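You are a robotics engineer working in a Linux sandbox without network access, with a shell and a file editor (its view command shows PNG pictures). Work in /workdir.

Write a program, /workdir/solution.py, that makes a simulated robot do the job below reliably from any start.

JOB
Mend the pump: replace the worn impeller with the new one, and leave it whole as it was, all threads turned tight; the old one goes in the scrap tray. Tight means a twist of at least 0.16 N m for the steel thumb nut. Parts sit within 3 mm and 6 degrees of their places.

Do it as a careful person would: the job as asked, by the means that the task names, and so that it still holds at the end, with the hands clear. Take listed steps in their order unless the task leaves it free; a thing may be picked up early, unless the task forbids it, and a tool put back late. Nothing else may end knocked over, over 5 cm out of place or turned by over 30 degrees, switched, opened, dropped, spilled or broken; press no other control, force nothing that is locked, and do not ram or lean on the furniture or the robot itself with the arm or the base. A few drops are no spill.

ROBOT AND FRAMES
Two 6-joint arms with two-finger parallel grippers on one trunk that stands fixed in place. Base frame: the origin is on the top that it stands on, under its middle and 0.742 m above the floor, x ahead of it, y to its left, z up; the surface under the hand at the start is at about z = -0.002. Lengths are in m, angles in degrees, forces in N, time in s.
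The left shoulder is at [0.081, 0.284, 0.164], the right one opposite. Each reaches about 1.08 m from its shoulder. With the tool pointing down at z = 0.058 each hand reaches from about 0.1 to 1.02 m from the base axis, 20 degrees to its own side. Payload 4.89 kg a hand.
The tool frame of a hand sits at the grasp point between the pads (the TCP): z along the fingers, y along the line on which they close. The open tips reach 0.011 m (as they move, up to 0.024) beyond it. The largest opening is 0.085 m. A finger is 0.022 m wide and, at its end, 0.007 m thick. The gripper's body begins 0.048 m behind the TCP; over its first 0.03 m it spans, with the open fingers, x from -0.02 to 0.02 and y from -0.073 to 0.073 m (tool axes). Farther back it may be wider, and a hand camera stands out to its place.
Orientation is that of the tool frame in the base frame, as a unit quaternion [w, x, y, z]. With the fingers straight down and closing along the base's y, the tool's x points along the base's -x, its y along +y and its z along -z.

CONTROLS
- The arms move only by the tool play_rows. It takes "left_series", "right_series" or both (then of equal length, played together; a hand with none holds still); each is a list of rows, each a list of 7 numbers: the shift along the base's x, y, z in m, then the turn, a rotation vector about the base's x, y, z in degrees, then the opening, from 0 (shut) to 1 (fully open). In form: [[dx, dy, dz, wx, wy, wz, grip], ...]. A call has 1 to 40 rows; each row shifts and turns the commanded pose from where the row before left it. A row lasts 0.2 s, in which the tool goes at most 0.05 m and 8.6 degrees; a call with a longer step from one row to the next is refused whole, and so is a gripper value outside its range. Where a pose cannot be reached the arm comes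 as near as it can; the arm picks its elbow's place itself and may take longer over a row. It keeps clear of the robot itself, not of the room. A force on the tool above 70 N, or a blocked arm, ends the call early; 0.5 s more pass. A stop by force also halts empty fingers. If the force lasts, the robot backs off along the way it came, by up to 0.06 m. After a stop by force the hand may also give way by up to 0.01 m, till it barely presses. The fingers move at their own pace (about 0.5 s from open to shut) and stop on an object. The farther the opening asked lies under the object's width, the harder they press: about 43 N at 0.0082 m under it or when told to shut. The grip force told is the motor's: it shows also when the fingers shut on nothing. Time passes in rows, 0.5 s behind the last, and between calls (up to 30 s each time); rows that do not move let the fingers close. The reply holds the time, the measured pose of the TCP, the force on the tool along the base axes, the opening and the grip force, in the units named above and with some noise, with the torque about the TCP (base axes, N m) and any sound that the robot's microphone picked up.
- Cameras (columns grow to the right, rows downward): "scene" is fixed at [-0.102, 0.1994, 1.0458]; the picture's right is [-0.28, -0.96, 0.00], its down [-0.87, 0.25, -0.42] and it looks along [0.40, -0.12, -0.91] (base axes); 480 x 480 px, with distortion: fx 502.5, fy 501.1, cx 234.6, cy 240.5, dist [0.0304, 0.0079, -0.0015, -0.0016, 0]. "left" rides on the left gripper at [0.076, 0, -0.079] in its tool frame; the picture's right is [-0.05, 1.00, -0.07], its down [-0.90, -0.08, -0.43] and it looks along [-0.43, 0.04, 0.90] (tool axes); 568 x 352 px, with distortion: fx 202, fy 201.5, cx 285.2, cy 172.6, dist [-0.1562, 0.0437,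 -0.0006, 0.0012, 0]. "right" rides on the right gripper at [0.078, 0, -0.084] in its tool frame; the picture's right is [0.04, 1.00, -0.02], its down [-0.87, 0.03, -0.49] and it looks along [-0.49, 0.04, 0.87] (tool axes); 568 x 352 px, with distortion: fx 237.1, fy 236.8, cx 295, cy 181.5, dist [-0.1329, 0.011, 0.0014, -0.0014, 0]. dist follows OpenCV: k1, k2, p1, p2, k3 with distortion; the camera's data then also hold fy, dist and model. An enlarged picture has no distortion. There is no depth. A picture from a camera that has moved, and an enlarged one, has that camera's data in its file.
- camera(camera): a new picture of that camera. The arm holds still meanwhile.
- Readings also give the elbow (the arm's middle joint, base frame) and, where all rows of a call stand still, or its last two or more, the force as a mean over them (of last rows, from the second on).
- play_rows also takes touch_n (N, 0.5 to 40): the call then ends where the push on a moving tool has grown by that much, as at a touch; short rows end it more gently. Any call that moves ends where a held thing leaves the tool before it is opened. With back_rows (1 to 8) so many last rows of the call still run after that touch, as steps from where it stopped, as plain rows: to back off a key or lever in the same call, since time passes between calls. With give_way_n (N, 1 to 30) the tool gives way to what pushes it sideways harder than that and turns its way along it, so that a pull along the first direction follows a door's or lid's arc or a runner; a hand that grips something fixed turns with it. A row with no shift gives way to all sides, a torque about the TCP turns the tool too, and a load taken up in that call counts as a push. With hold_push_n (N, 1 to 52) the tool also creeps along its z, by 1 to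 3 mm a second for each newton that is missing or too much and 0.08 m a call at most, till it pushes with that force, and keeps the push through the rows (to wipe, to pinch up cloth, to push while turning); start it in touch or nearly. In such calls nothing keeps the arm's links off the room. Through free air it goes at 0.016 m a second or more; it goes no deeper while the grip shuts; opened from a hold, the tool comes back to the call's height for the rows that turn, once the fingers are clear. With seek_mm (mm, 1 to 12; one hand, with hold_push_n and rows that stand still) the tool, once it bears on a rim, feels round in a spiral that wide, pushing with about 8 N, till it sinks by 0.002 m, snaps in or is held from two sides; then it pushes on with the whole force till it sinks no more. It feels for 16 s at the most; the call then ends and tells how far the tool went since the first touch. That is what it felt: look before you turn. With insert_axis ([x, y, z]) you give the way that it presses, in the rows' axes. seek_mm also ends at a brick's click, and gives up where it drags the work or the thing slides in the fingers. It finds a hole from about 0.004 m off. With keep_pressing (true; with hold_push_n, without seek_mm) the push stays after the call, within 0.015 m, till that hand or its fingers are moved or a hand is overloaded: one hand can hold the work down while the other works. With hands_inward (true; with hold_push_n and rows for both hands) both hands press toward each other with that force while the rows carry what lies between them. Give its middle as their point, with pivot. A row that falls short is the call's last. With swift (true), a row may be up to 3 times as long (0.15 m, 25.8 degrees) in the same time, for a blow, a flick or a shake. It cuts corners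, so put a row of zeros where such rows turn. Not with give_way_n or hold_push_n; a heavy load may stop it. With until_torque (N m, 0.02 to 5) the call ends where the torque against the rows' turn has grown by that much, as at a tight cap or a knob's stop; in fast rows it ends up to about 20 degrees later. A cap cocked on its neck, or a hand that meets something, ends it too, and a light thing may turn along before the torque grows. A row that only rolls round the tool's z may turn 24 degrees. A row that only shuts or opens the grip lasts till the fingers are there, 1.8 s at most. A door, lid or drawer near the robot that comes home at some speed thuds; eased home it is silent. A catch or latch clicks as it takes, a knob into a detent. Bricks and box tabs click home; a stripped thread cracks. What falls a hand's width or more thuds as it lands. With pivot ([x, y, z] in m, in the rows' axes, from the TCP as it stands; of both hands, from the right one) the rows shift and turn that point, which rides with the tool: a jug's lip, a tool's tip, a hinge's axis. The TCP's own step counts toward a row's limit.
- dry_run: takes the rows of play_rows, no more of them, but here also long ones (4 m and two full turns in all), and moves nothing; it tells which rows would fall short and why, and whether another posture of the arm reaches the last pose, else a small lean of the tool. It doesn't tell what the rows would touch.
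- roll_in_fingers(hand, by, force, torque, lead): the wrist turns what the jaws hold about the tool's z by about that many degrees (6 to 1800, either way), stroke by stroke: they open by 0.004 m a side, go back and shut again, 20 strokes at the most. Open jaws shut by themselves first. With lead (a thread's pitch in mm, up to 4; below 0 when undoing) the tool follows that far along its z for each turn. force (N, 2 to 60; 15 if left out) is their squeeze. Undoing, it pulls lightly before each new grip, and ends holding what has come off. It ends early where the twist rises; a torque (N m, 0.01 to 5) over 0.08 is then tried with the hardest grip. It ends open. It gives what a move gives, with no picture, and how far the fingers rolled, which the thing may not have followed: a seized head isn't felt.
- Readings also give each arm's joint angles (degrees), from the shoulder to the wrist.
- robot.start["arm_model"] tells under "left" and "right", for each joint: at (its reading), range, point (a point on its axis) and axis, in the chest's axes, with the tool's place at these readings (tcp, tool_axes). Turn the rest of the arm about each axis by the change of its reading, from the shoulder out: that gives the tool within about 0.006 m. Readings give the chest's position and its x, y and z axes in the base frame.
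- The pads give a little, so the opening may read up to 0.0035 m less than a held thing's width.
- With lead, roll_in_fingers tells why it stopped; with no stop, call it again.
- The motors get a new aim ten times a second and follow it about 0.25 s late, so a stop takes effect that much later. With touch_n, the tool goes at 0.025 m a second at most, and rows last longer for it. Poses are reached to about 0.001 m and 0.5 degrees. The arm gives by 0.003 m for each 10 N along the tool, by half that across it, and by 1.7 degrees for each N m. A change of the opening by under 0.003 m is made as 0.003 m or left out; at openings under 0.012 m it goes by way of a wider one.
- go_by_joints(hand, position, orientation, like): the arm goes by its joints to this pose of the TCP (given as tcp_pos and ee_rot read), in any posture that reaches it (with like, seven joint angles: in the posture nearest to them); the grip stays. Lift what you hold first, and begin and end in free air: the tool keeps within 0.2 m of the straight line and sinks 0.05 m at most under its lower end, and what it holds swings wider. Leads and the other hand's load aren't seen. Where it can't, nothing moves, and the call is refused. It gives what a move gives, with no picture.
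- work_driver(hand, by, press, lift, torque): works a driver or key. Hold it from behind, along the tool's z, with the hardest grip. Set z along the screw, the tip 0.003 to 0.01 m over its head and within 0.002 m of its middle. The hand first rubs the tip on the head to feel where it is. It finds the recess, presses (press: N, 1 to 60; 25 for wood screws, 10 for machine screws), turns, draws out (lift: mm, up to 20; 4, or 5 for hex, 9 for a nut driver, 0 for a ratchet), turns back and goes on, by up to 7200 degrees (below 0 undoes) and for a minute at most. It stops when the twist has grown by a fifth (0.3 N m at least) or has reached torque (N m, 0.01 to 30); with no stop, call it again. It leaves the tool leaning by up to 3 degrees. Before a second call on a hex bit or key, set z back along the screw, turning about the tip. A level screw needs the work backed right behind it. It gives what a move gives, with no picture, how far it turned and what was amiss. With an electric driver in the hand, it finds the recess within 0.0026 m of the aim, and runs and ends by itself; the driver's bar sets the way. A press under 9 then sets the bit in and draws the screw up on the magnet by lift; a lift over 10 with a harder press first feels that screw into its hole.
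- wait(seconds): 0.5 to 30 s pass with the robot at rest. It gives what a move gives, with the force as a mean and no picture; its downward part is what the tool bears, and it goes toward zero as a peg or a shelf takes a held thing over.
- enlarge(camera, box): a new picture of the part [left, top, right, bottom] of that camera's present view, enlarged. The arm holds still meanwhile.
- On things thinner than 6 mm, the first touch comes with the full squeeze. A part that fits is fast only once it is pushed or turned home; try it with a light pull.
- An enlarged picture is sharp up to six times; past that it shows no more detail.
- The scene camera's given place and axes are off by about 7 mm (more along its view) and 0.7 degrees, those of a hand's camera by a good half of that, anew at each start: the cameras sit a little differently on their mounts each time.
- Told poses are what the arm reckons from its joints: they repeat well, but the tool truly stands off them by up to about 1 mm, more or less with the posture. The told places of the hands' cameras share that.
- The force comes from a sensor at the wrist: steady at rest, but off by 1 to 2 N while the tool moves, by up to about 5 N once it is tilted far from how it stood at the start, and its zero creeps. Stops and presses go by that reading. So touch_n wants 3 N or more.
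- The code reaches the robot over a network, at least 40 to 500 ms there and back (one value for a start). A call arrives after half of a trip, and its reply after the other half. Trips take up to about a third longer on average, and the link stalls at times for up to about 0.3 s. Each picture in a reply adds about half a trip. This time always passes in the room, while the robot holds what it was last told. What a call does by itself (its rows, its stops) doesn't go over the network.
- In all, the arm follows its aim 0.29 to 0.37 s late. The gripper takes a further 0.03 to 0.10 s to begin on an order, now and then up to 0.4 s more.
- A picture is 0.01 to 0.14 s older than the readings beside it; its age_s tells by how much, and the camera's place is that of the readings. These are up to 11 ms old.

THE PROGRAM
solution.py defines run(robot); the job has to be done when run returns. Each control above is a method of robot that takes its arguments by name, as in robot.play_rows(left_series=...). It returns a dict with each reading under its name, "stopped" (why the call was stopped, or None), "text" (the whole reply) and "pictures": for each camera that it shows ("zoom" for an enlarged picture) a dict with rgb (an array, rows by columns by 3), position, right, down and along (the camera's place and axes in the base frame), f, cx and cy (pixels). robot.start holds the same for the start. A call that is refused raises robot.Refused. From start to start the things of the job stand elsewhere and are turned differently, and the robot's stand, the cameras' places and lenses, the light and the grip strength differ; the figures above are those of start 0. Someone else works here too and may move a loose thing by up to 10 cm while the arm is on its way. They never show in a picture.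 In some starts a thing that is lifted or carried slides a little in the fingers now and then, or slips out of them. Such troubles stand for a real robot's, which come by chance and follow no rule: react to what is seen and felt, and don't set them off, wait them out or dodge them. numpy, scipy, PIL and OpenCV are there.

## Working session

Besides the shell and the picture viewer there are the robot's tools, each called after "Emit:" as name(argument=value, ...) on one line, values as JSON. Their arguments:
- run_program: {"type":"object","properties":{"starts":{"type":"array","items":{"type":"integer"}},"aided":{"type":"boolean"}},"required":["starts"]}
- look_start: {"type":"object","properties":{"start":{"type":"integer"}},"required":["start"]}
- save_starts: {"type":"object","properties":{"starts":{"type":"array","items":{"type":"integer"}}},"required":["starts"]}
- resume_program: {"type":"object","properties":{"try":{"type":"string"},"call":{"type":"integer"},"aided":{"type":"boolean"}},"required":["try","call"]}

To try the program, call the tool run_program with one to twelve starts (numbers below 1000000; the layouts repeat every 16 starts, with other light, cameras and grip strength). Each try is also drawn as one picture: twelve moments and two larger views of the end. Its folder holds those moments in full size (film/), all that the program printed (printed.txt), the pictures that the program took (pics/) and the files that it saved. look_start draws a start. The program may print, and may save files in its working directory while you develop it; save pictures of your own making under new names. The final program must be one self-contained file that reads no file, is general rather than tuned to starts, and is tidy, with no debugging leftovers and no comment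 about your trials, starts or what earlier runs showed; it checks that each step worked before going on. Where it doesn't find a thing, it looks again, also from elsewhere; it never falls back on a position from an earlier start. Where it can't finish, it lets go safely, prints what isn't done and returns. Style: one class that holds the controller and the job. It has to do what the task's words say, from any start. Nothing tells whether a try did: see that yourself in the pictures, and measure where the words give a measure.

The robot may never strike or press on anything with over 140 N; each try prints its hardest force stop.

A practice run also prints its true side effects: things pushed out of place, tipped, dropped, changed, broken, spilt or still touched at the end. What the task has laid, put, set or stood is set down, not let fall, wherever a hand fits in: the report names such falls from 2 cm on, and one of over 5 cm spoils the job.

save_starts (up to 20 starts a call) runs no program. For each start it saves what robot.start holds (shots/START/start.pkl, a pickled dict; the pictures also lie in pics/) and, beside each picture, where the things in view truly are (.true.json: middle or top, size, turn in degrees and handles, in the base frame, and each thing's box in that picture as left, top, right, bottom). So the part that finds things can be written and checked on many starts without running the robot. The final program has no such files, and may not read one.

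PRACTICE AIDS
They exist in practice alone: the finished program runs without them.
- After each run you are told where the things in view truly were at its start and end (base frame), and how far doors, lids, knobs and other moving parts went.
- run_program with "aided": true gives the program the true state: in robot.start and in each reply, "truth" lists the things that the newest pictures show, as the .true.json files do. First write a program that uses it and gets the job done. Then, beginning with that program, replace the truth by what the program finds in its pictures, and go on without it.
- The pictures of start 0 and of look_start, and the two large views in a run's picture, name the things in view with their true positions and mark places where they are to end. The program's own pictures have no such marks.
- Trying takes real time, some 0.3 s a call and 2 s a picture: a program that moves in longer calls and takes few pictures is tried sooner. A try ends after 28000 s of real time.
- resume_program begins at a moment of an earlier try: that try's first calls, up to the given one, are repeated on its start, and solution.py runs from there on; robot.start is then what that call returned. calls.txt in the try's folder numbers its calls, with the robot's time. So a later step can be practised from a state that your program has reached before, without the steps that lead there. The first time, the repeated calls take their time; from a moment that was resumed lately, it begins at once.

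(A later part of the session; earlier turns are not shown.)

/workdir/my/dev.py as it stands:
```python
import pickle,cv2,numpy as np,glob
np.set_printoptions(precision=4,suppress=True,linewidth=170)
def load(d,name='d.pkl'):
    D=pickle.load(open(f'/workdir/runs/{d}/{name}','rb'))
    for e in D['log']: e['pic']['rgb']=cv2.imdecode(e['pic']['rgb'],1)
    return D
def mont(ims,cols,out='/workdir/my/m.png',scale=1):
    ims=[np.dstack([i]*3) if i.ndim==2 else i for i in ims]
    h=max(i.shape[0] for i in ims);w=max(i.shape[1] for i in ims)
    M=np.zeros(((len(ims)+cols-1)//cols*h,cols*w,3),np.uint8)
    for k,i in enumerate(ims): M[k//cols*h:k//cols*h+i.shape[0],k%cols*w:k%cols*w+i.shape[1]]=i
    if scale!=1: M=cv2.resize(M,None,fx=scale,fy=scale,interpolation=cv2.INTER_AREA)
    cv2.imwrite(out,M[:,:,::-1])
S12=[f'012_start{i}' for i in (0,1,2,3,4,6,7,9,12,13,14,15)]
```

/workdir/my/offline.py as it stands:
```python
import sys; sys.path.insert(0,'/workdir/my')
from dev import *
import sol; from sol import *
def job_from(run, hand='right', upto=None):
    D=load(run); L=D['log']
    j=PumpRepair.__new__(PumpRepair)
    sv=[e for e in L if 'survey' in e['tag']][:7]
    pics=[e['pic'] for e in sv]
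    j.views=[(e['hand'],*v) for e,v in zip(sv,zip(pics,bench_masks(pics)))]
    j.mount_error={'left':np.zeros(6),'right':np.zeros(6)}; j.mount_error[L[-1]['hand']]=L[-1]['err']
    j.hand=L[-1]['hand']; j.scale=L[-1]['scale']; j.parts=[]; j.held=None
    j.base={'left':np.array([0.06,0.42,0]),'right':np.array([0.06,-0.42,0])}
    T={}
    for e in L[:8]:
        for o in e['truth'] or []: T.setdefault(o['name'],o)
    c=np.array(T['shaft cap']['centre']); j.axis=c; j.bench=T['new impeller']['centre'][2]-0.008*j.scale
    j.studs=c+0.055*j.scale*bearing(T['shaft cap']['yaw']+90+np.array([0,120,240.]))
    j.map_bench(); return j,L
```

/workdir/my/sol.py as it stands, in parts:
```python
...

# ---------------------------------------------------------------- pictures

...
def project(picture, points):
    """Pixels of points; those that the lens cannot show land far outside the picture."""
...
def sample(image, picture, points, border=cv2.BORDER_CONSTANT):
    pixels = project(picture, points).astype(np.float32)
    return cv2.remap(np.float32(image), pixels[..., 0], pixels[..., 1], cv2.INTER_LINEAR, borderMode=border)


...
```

View /workdir/my/m.png

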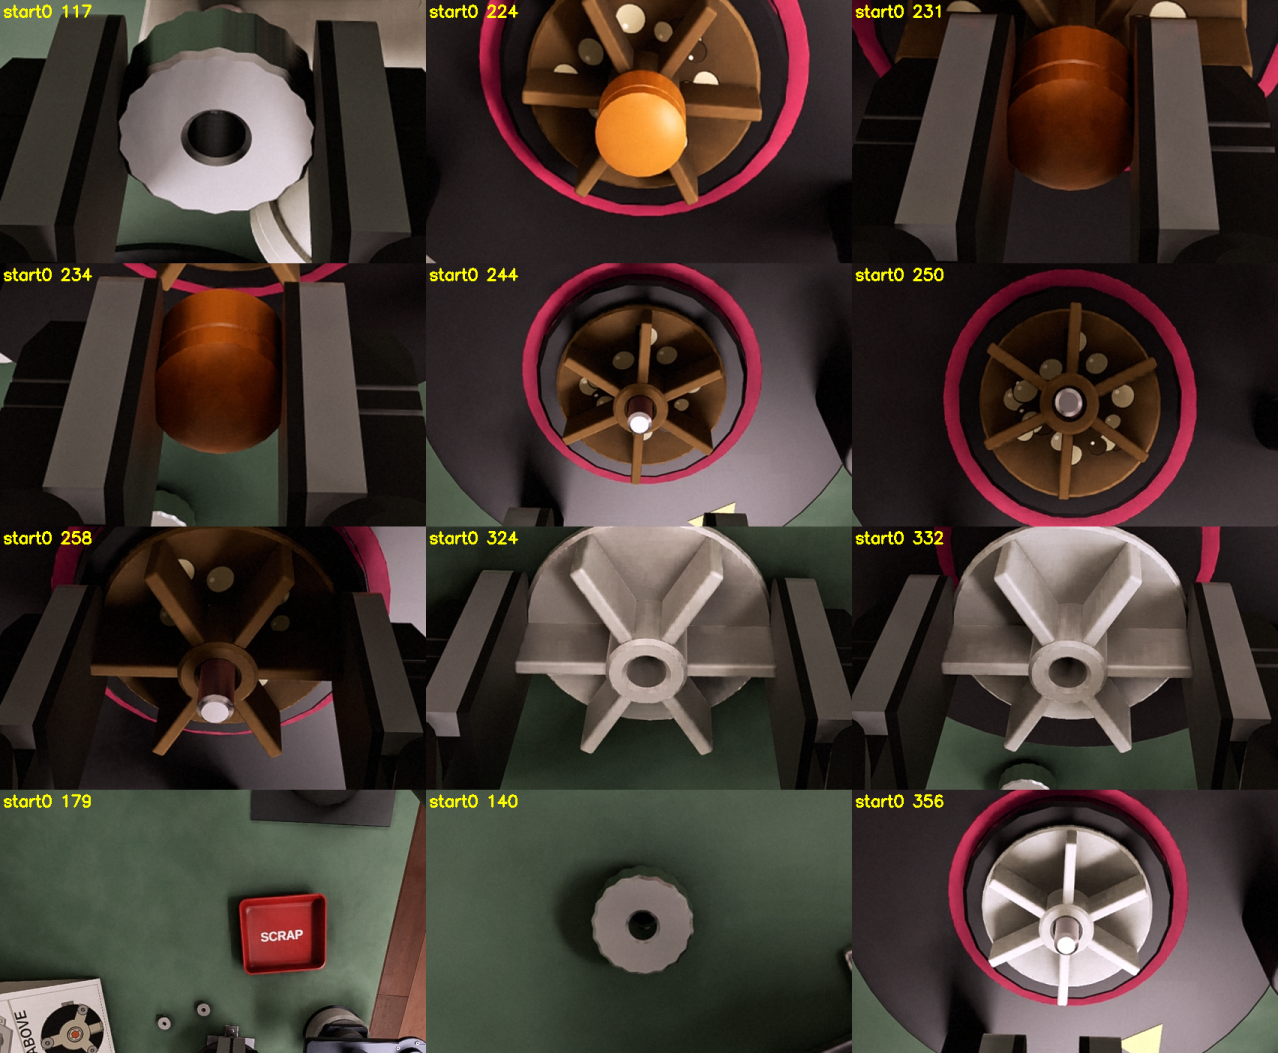

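```bash
cd /workdir && cat > my/t8.py <<'E'
from offline import *
ims=[]
for i in range(16):
    best=None
    for k in (i,i+16,i+32,i+48):
        try: s=pickle.load(open(f'shots/{k}/start.pkl','rb'))
        except Exception: continue
        p=s['pictures']['scene']
        if best is None or p['f']<best['f']: best=p
    im=best['rgb'].copy()
    for y,c in ((-0.55,(255,0,0)),(-0.65,(0,255,0)),(-0.75,(0,255,255)),(-0.85,(255,255,0)),(0.65,(0,255,0)),(0.75,(0,255,255))):
        px=project(best,np.array([[x,y,-0.742] for x in np.linspace(-0.5,0.2,8)]))
        cv2.polylines(im,[np.int32(px)],False,c,1)
    cv2.putText(im,str(i),(4,22),0,0.8,(255,255,0),2); ims.append(im)
mont(ims,4,scale=0.7)
E
python3 my/t8.py
```

```text
(no output)
```

View /workdir/my/m.png

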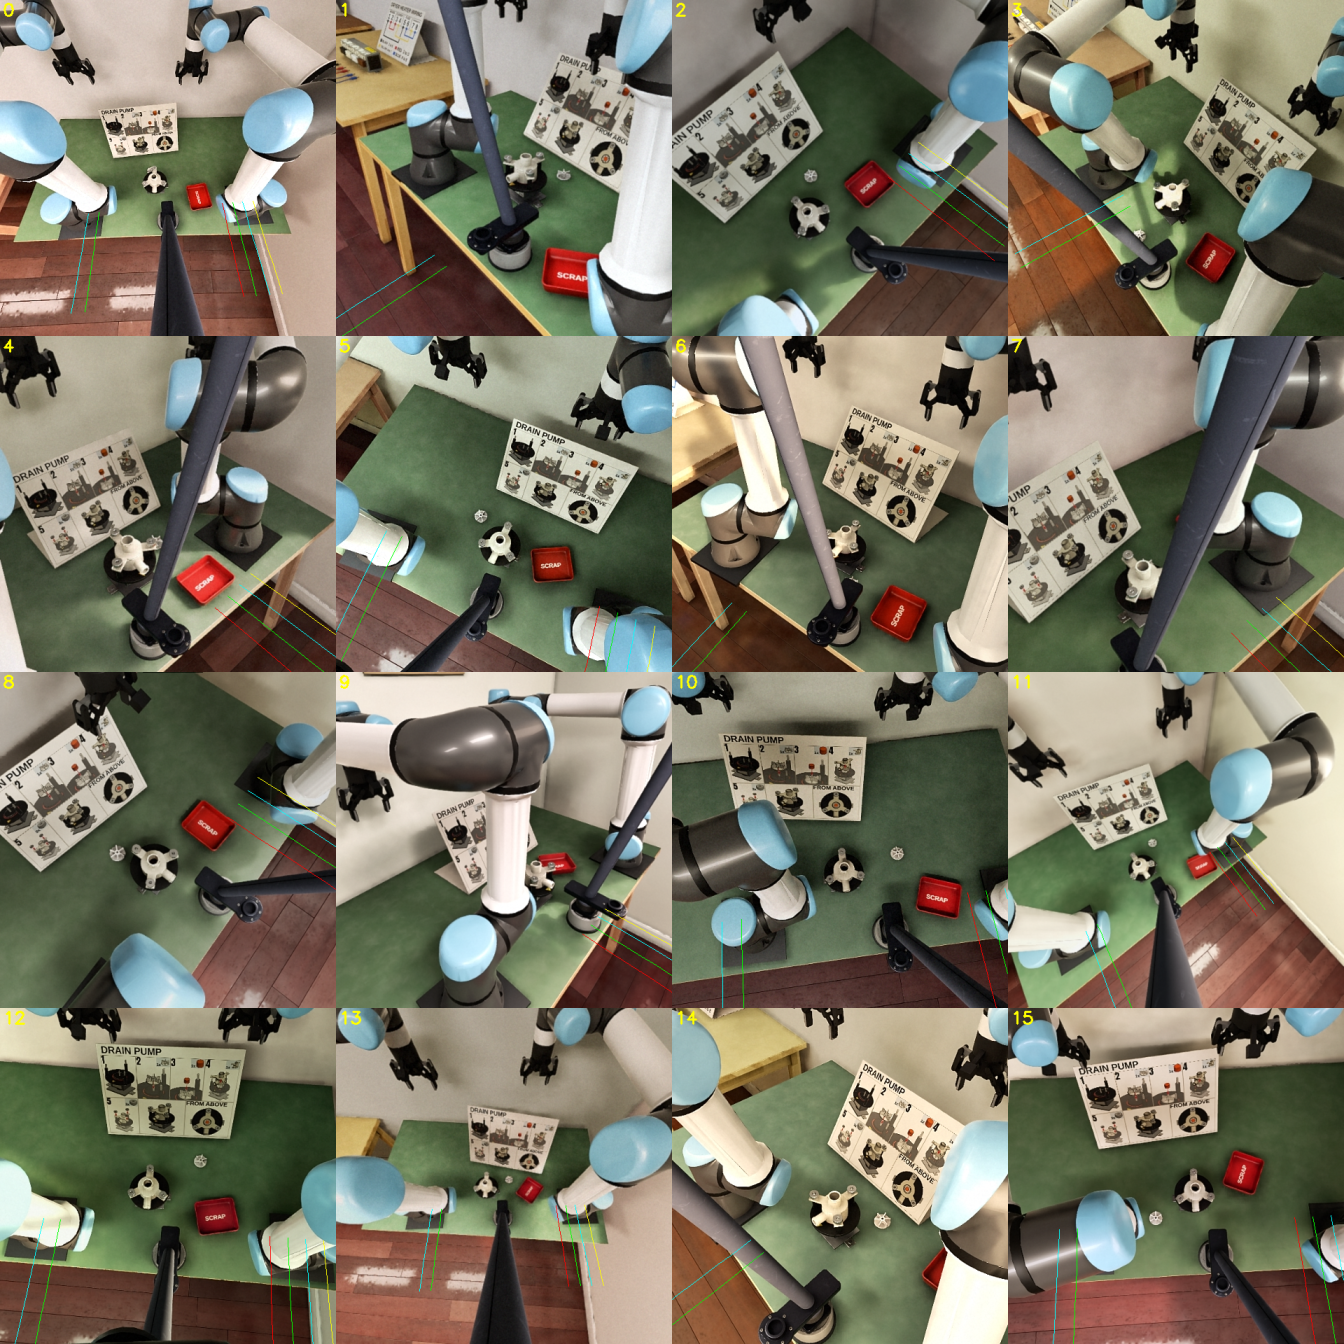

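```bash
cd /workdir && cat > my/t8.py <<'E'
from offline import *
import glob
rows=[]
for f in sorted(glob.glob('shots/*/start.pkl'),key=lambda f:(int(f.split('/')[1])%16,f)):
    k=int(f.split('/')[1]); p=pickle.load(open(f,'rb'))['pictures']['scene']
    ys=np.arange(-0.45,-1.15,-0.00125)
    a=np.stack(np.meshgrid(np.linspace(0.5,-0.1,30),ys,[0.0],indexing='ij'),-1)[:,:,0]
    b=np.stack(np.meshgrid(np.linspace(0.1,-0.5,30),ys,[-0.742],indexing='ij'),-1)[:,:,0]
    im=np.uint8(np.hstack([sample(p['rgb'],p,a),sample(p['rgb'],p,b)])).copy()
    cv2.putText(im,f'{k%16}',(500,22),0,0.7,(255,255,0),2)
    for j in range(14): cv2.line(im,(40+80*j,0),(40+80*j,5),(0,255,255),1)
    rows.append(im)
mont(rows,1)
E
python3 my/t8.py
```

```text
(no output)
```

View /workdir/my/m.png

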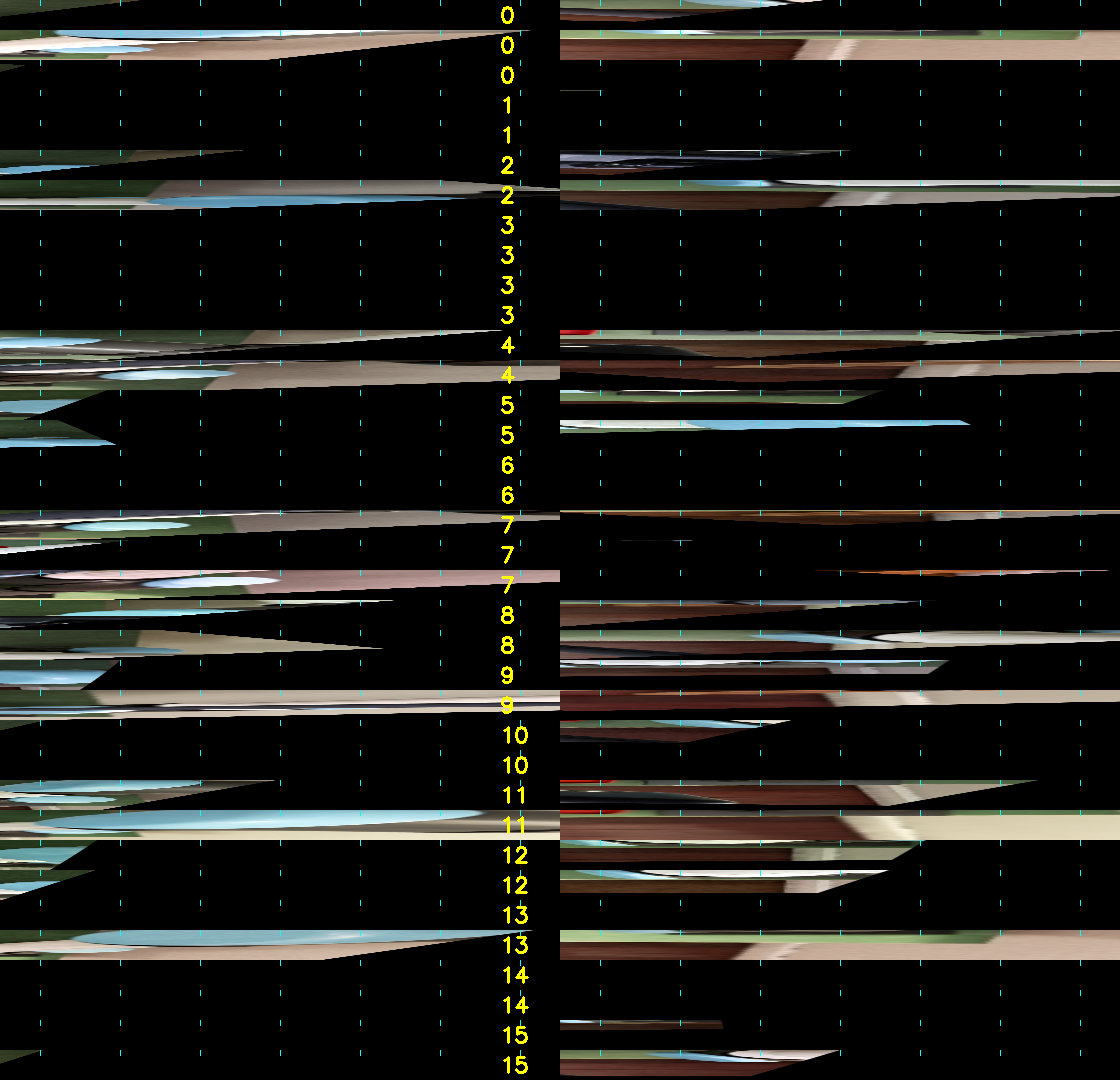

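```bash
cd /workdir && ./lg 016_start4 224 232 200; ./lg 016_start4 18 50 150 | grep -v find_face; ./lg 016_start1 222 258 150 | cut -c1-150| awk '{$1="";print}' | sort | uniq -c | sort -rn | head; ./lg 016_start2 296 332 150 | grep -v "> sight\|find_vanes"
```

```text
 224 821.5 . dry right hand would fall short: row 4 (row 4: the arm would meet the robot's body; short by 0.04 m and 0.0 degrees; no clear posture 
 225 821.5 . dry right hand would fall short: row 6 (row 6: the arm would meet the robot's body; short by 0.041 m and 0.0 degrees; no clear posture
 226 821.5 . dry right hand would fall short: row 4 (row 4: the arm would meet the robot's body; short by 0.04 m and 0.0 degrees; no clear posture 
 227 821.5 . dry right hand would fall short: row 7 (row 7: the arm would meet the robot's body; short by 0.04 m and 0.0 degrees; no clear posture 
 228 821.5 . dry right hand would fall short: row 4 (row 4: the arm would meet the robot's body; short by 0.032 m and 0.0 degrees; no clear posture
 229 821.5 . dry right hand would fall short: row 6 (row 6: the arm would meet the robot's body; short by 0.034 m and 0.0 degrees; no clear posture
 230 821.5 . dry right hand would fall short: row 4 (row 4: the arm would meet the robot's body; short by 0.08 m and 0.0 degrees; no clear posture 
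 231 821.5 . dry right hand would fall short: row 5 (row 5: the arm would meet the robot's body; short by 0.042 m and 0.0 degrees; no clear posture
 232 821.5 . dry right hand would fall short: row 4 (row 4: the arm would meet the robot's body; short by 0.04 m and 0.0 degrees; no clear posture 
 18 23.1 < find_nuts (0.6632, [[0.1485 -0.0245 0.1275] [0.1401 -0.1308 0.1275] [0.2364 -0.0849 0.1275]])
 18 23.1 < find_pump ([[0.1485 -0.0245 0.1275] [0.1401 -0.1308 0.1275] [0.2364 -0.0849 0.1275]], <pic>)
 18 23.1 > change_hand 
 18 23.1 > stand_back 
 19 27.7 . play 16 [0.4408 -0.3008 0.4596 179.6562] F [-0.6, 0.0, 0.4] Tz 0.0 o 0.0853 g 0.0 
 19 27.7 > calibrate [[0.1485 -0.0245 0.1275] [0.1401 -0.1308 0.1275] [0.2364 -0.0849 0.1275]]
 21 31.7 . play 16 [0.175 -0.1196 0.3299 90. ] F [0.3, 0.5, 0.3] Tz 0.0 o 0.0605 g 0.0 
 24 31.7 < fit_mount ([-0. -0.0002 -0. 0.0002 -0.0001 0. ], [[0.1481 -0.026 0.1273] [0.1412 -0.1338 0.128 ] [0.238 -0.0872 0.128 ]], 0.0000)
 26 36.9 . play 19 [0.1752 -0.0811 0.3098 -20.0359] F [-0.1, -0.4, 0.8] Tz 0.0 o 0.0605 g 0.0 
 29 36.9 < fit_mount ([0.0053 -0.0022 0.0006 -0.0011 -0.0238 -0.0052], [[0.1475 -0.0268 0.1423] [0.1406 -0.1298 0.14 ] [0.2327 -0.0847 0.1416]], 0.000
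 31 39.5 . play 6 [0.1729 -0.0291 0.1996 -15.0605] F [-0.5, -0.4, 0.0] Tz 0.01 o 0.0605 g 0.2 
 34 39.5 < fit_mount ([-0.0006 -0.0015 -0.0011 0.0009 -0.0049 0.0053], [[0.1477 -0.0261 0.1415] [0.1401 -0.1296 0.1397] [0.2334 -0.0849 0.1415]], 0.00
 36 43.6 . play 13 [0.2231 -0.0789 0.1997 60.1006] F [-0.6, 0.0, -0.1] Tz -0.01 o 0.0605 g 0.1 
 39 43.6 < fit_mount ([-0.0018 -0.0041 0.0042 -0.0005 -0.0028 0.005 ], [[0.147 -0.0251 0.1351] [0.1395 -0.129 0.1334] [0.233 -0.0841 0.1348]], 0.0001)
 41 46.5 . play 8 [0.1727 -0.0384 0.1997 90. ] F [0.1, -0.4, 0.0] Tz -0.01 o 0.0605 g 0.0 
 44 46.5 < fit_mount ([-0.0018 -0.0025 0.0016 0.0017 -0.001 0.0004], [[0.147 -0.0256 0.1381] [0.1399 -0.1295 0.1361] [0.2333 -0.0842 0.1376]], 0.0000)
 46 49.9 . play 10 [0.2026 -0.099 0.2093 110.1121] F [0.5, -0.2, -0.1] Tz 0.01 o 0.0605 g 0.0 
 49 49.9 < fit_mount ([-0.002 -0.0028 0.0022 0.0014 -0.0004 -0.0001], [[0.1471 -0.0256 0.1375] [0.14 -0.1295 0.1355] [0.2334 -0.0838 0.1377]], 0.0001)
      2  700.8 . dry left hand would fall short: row 4, 5 (row 4: the arm would meet the other arm; short by 0.008 m and 1.0 degrees; another posture o
      1  708.2 PRINT retry the scrap tray is out of reach
      1  708.2 > tray_pose <worn impeller pump [0.188 0.1358 0.0841] y-3.5>
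      1  708.2 > scrap <worn impeller pump [0.188 0.1358 0.0841] y-3.5>
      1  708.2 . play 18 [0.4399 0.3005 0.4599 180.1146] F [0.2, 0.2, -0.1] Tz 0.02 o 0.0248 g 0.0
      1  708.2 !! tray_pose LookupError('the scrap tray is out of reach')
      1  708.2 !! scrap LookupError('the scrap tray is out of reach')
      1  708.2 !! hand_over LookupError('the scrap tray is out of reach')
      1  700.8 > tray_pose <worn impeller pump [0.188 0.1358 0.0841] y-3.5>
      1  700.8 > stand_back
 296 787.0 TRUE new impeller (0.307, -0.07, 0.007) 92.0 0 rel [0.2 0. -17.4]
 296 787.0 < find_face <face s0.66 f0.80 z1.0206 [0.307 -0.0698 0.014 ]>
 297 788.7 . play 3 [0.3065 -0.0703 0.0436 241.7506] F [0.3, -0.8, -0.4] Tz 0.0 o 0.0416 g 44.5 
 297 788.7 < pick_up <new impeller hand [0.307 -0.0698 0.014 ] y32.0>
 297 788.7 < fetch True <new impeller hand [0.307 -0.0698 0.014 ] y32.0>
 297 788.7 > slip_over <new impeller hand [0.307 -0.0698 0.014 ] y32.0>, 0.1077, (235.4478, 295.4478, 175.4478, 355.4478), 22
 297 788.7 > hand_over the new impeller cannot be brought to its place
 297 788.7 > put_aside 
 297 788.7 > parking <new impeller hand [0.307 -0.0698 0.014 ] y32.0>, True
 298 788.7 < parking [0.2698 -0.1353 0.0248 240. 0. 0. ] <new impeller hand [0.307 -0.0698 0.014 ] y32.0>
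 298 788.7 > set_down [0.2698 -0.1353 0.0248 240. 0. 0. ], bench
 299 790.9 . play 5 [0.2692 -0.1357 0.0992 239.7456] F [0.7, -0.3, -0.1] Tz 0.02 o 0.0416 g 44.2 
 300 794.9 . play 16 {'touch_n': 5} [0.2695 -0.1356 0.0377 239.9022] F [0.1, -0.6, 0.5] Tz 0.02 o 0.0416 g 45.0 
 301 798.8 . play 21 {'touch_n': 4} [0.2696 -0.1357 0.0245 239.9022] F [0.0, -0.9, 0.8] Tz 0.03 o 0.0416 g 44.3 ['stopped in row 16: touch']
 302 800.1 . play 2 [0.2697 -0.1357 0.0244 239.9022] F [-0.1, -0.9, 0.1] Tz 0.01 o 0.0512 g 0.1 
 303 801.5 . play 3 [0.2692 -0.1359 0.0517 239.9022] F [0.2, -0.8, -0.3] Tz 0.0 o 0.0515 g 0.1 
 303 801.5 > change_hand 
 303 801.5 > stand_back 
 304 806.0 . play 18 [0.4398 -0.3001 0.4599 179.7708] F [0.2, -0.7, -0.1] Tz 0.01 o 0.0512 g 0.1 
 304 806.0 !! hand_over LookupError('the new impeller cannot be brought to its place')
 304 806.0 !! slip_over LookupError('the new impeller cannot be brought to its place')
 304 806.0 !! fit_impeller LookupError('the new impeller cannot be brought to its place')
 304 806.0 PRINT retry the new impeller cannot be brought to its place
 304 806.0 > fit_impeller <new impeller bench [0.2698 -0.1355 0.0144] y30.2>
 304 806.0 > fetch <new impeller bench [0.2698 -0.1355 0.0144] y30.2>
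 304 806.0 > find <new impeller bench [0.2698 -0.1355 0.0144] y30.2>
 306 812.8 . play 29 [0.2708 -0.1352 0.1608 30.1285] F [0.3, 0.1, -0.1] Tz 0.0 o 0.0604 g 0.1 
 307 812.8 TRUE new impeller (0.27, -0.135, 0.007) 90.0 0 rel [-0.8 0.2 -153.8]
 307 812.8 < find_face <face s0.75 f0.85 z1.0148 [0.2697 -0.1354 0.0144]>
 309 817.2 . play 15 [0.2699 -0.1344 0.1601 120.0978] F [0.9, -0.2, 0.1] Tz 0.0 o 0.0604 g 0.0 
 310 817.2 < find_face <face s0.80 f0.85 z1.0147 [0.2693 -0.1353 0.0144]>
 310 817.2 < sight True <new impeller bench [0.2694 -0.1355 0.0136] y30.5>
 310 817.2 < find <new impeller bench [0.2694 -0.1355 0.0136] y30.5>
 310 817.2 > pick_up <new impeller bench [0.2694 -0.1355 0.0136] y30.5>
 312 819.6 . play 4 [0.2695 -0.1355 0.0981 120.5671] F [0.3, 0.0, -0.3] Tz 0.0 o 0.0525 g 0.0 
 313 824.2 . play 19 {'touch_n': 5} [0.2694 -0.1357 0.0221 120.5671] F [0.3, 0.4, 0.0] Tz 0.0 o 0.0525 g 0.0 
 314 825.2 . play 1 [0.2691 -0.1359 0.0212 120.5671] F [-0.2, 0.3, 0.0] Tz -0.01 o 0.0525 g 0.0 
 315 826.6 . play 3 [0.2692 -0.1359 0.0212 120.5671] F [0.1, 0.4, 0.1] Tz -0.01 o 0.0525 g 0.0 
 316 826.6 < find_face <face s0.76 f0.85 z1.0200 [0.2696 -0.1357 0.0136]>
 317 828.3 . play 2 [0.2694 -0.1361 0.0222 120.5671] F [0.2, 0.8, 2.9] Tz -0.02 o 0.0422 g 44.6 
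 318 828.3 TRUE new impeller (0.269, -0.136, 0.007) 90.0 0 rel [-0.4 0.1 -15.2]
 318 828.3 < find_face <face s0.77 f0.84 z1.0147 [0.269 -0.1355 0.0138]>
 319 830.0 . play 3 [0.2686 -0.1352 0.0411 120.5671] F [0.3, 0.2, -1.0] Tz -0.02 o 0.0422 g 44.3 
 319 830.0 < pick_up <new impeller hand [0.269 -0.1355 0.0138] y30.5>
 319 830.0 < fetch True <new impeller hand [0.269 -0.1355 0.0138] y30.5>
 319 830.0 > slip_over <new impeller hand [0.269 -0.1355 0.0138] y30.5>, 0.1074, (115.4478, 55.4478, 175.4478, -4.5522), 22
 321 833.5 . play 12 [0.2009 0.0417 0.1267 55.5384] F [0.6, 0.0, 0.4] Tz -0.01 o 0.0416 g 41.5 
 322 835.5 . play 6 [0.2012 0.0414 0.1176 55.6932] F [-0.6, 1.4, 5.4] Tz 0.0 o 0.0416 g 42.0 
 323 836.9 . play 3 [0.2012 0.0414 0.1176 55.6932] F [-0.5, 1.5, 5.5] Tz 0.0 o 0.0416 g 41.8 
 323 836.9 > still_square <new impeller hand [0.269 -0.1355 0.0138] y30.5>
 324 837.9 . play 1 [0.2012 0.0414 0.1176 55.6932] F [-0.6, 1.3, 5.2] Tz 0.0 o 0.0416 g 41.1 
 325 837.9 TRUE new impeller (0.202, 0.042, 0.1) 26.0 0 rel [0.8 0.6 -17.6]
 325 837.9 < find_face <face s0.59 f0.77 z0.9886 [0.2027 0.0437 0.1092]>
 325 837.9 < still_square False <new impeller hand [0.269 -0.1355 0.0138] y30.5>
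 325 837.9 > put_aside 
 325 837.9 > parking <new impeller hand [0.269 -0.1355 0.0138] y30.5>, False
 326 837.9 < parking [0.1054 0.1344 0.0225 120. 0. 0. ] <new impeller hand [0.269 -0.1355 0.0138] y30.5>
 326 837.9 > set_down [0.1054 0.1344 0.0225 120. 0. 0. ], bench
 327 841.5 . play 11 [0.1052 0.1347 0.0978 120.2544] F [0.3, -0.1, -0.6] Tz 0.0 o 0.0416 g 41.6 
 328 845.7 . play 17 {'touch_n': 5} [0.1054 0.1344 0.0331 120.2544] F [0.0, 0.2, 0.2] Tz -0.01 o 0.0416 g 42.0 
 329 848.4 . play 20 {'touch_n': 4} [0.1055 0.1342 0.0252 120.2544] F [0.1, 0.3, 0.7] Tz -0.01 o 0.0416 g 41.7 ['stopped in row 10: touch']
 330 849.8 . play 2 [0.1055 0.1342 0.0251 120.2544] F [0.0, 0.0, 0.1] Tz -0.01 o 0.0515 g 0.0 
 331 851.2 . play 3 [0.1053 0.1347 0.0528 120.2544] F [-0.3, 0.5, -0.5] Tz -0.02 o 0.0515 g 0.1 
 331 851.2 !! slip_over LookupError('the new impeller has slid in the fingers')
 331 851.2 !! fit_impeller LookupError('the new impeller has slid in the fingers')
 331 851.2 PRINT retry the new impeller has slid in the fingers
 331 851.2 > fit_impeller <new impeller bench [0.1051 0.1347 0.0141] y30.2>
 331 851.2 > fetch <new impeller bench [0.1051 0.1347 0.0141] y30.2>
 331 851.2 > find <new impeller bench [0.1051 0.1347 0.0141] y30.2>
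```

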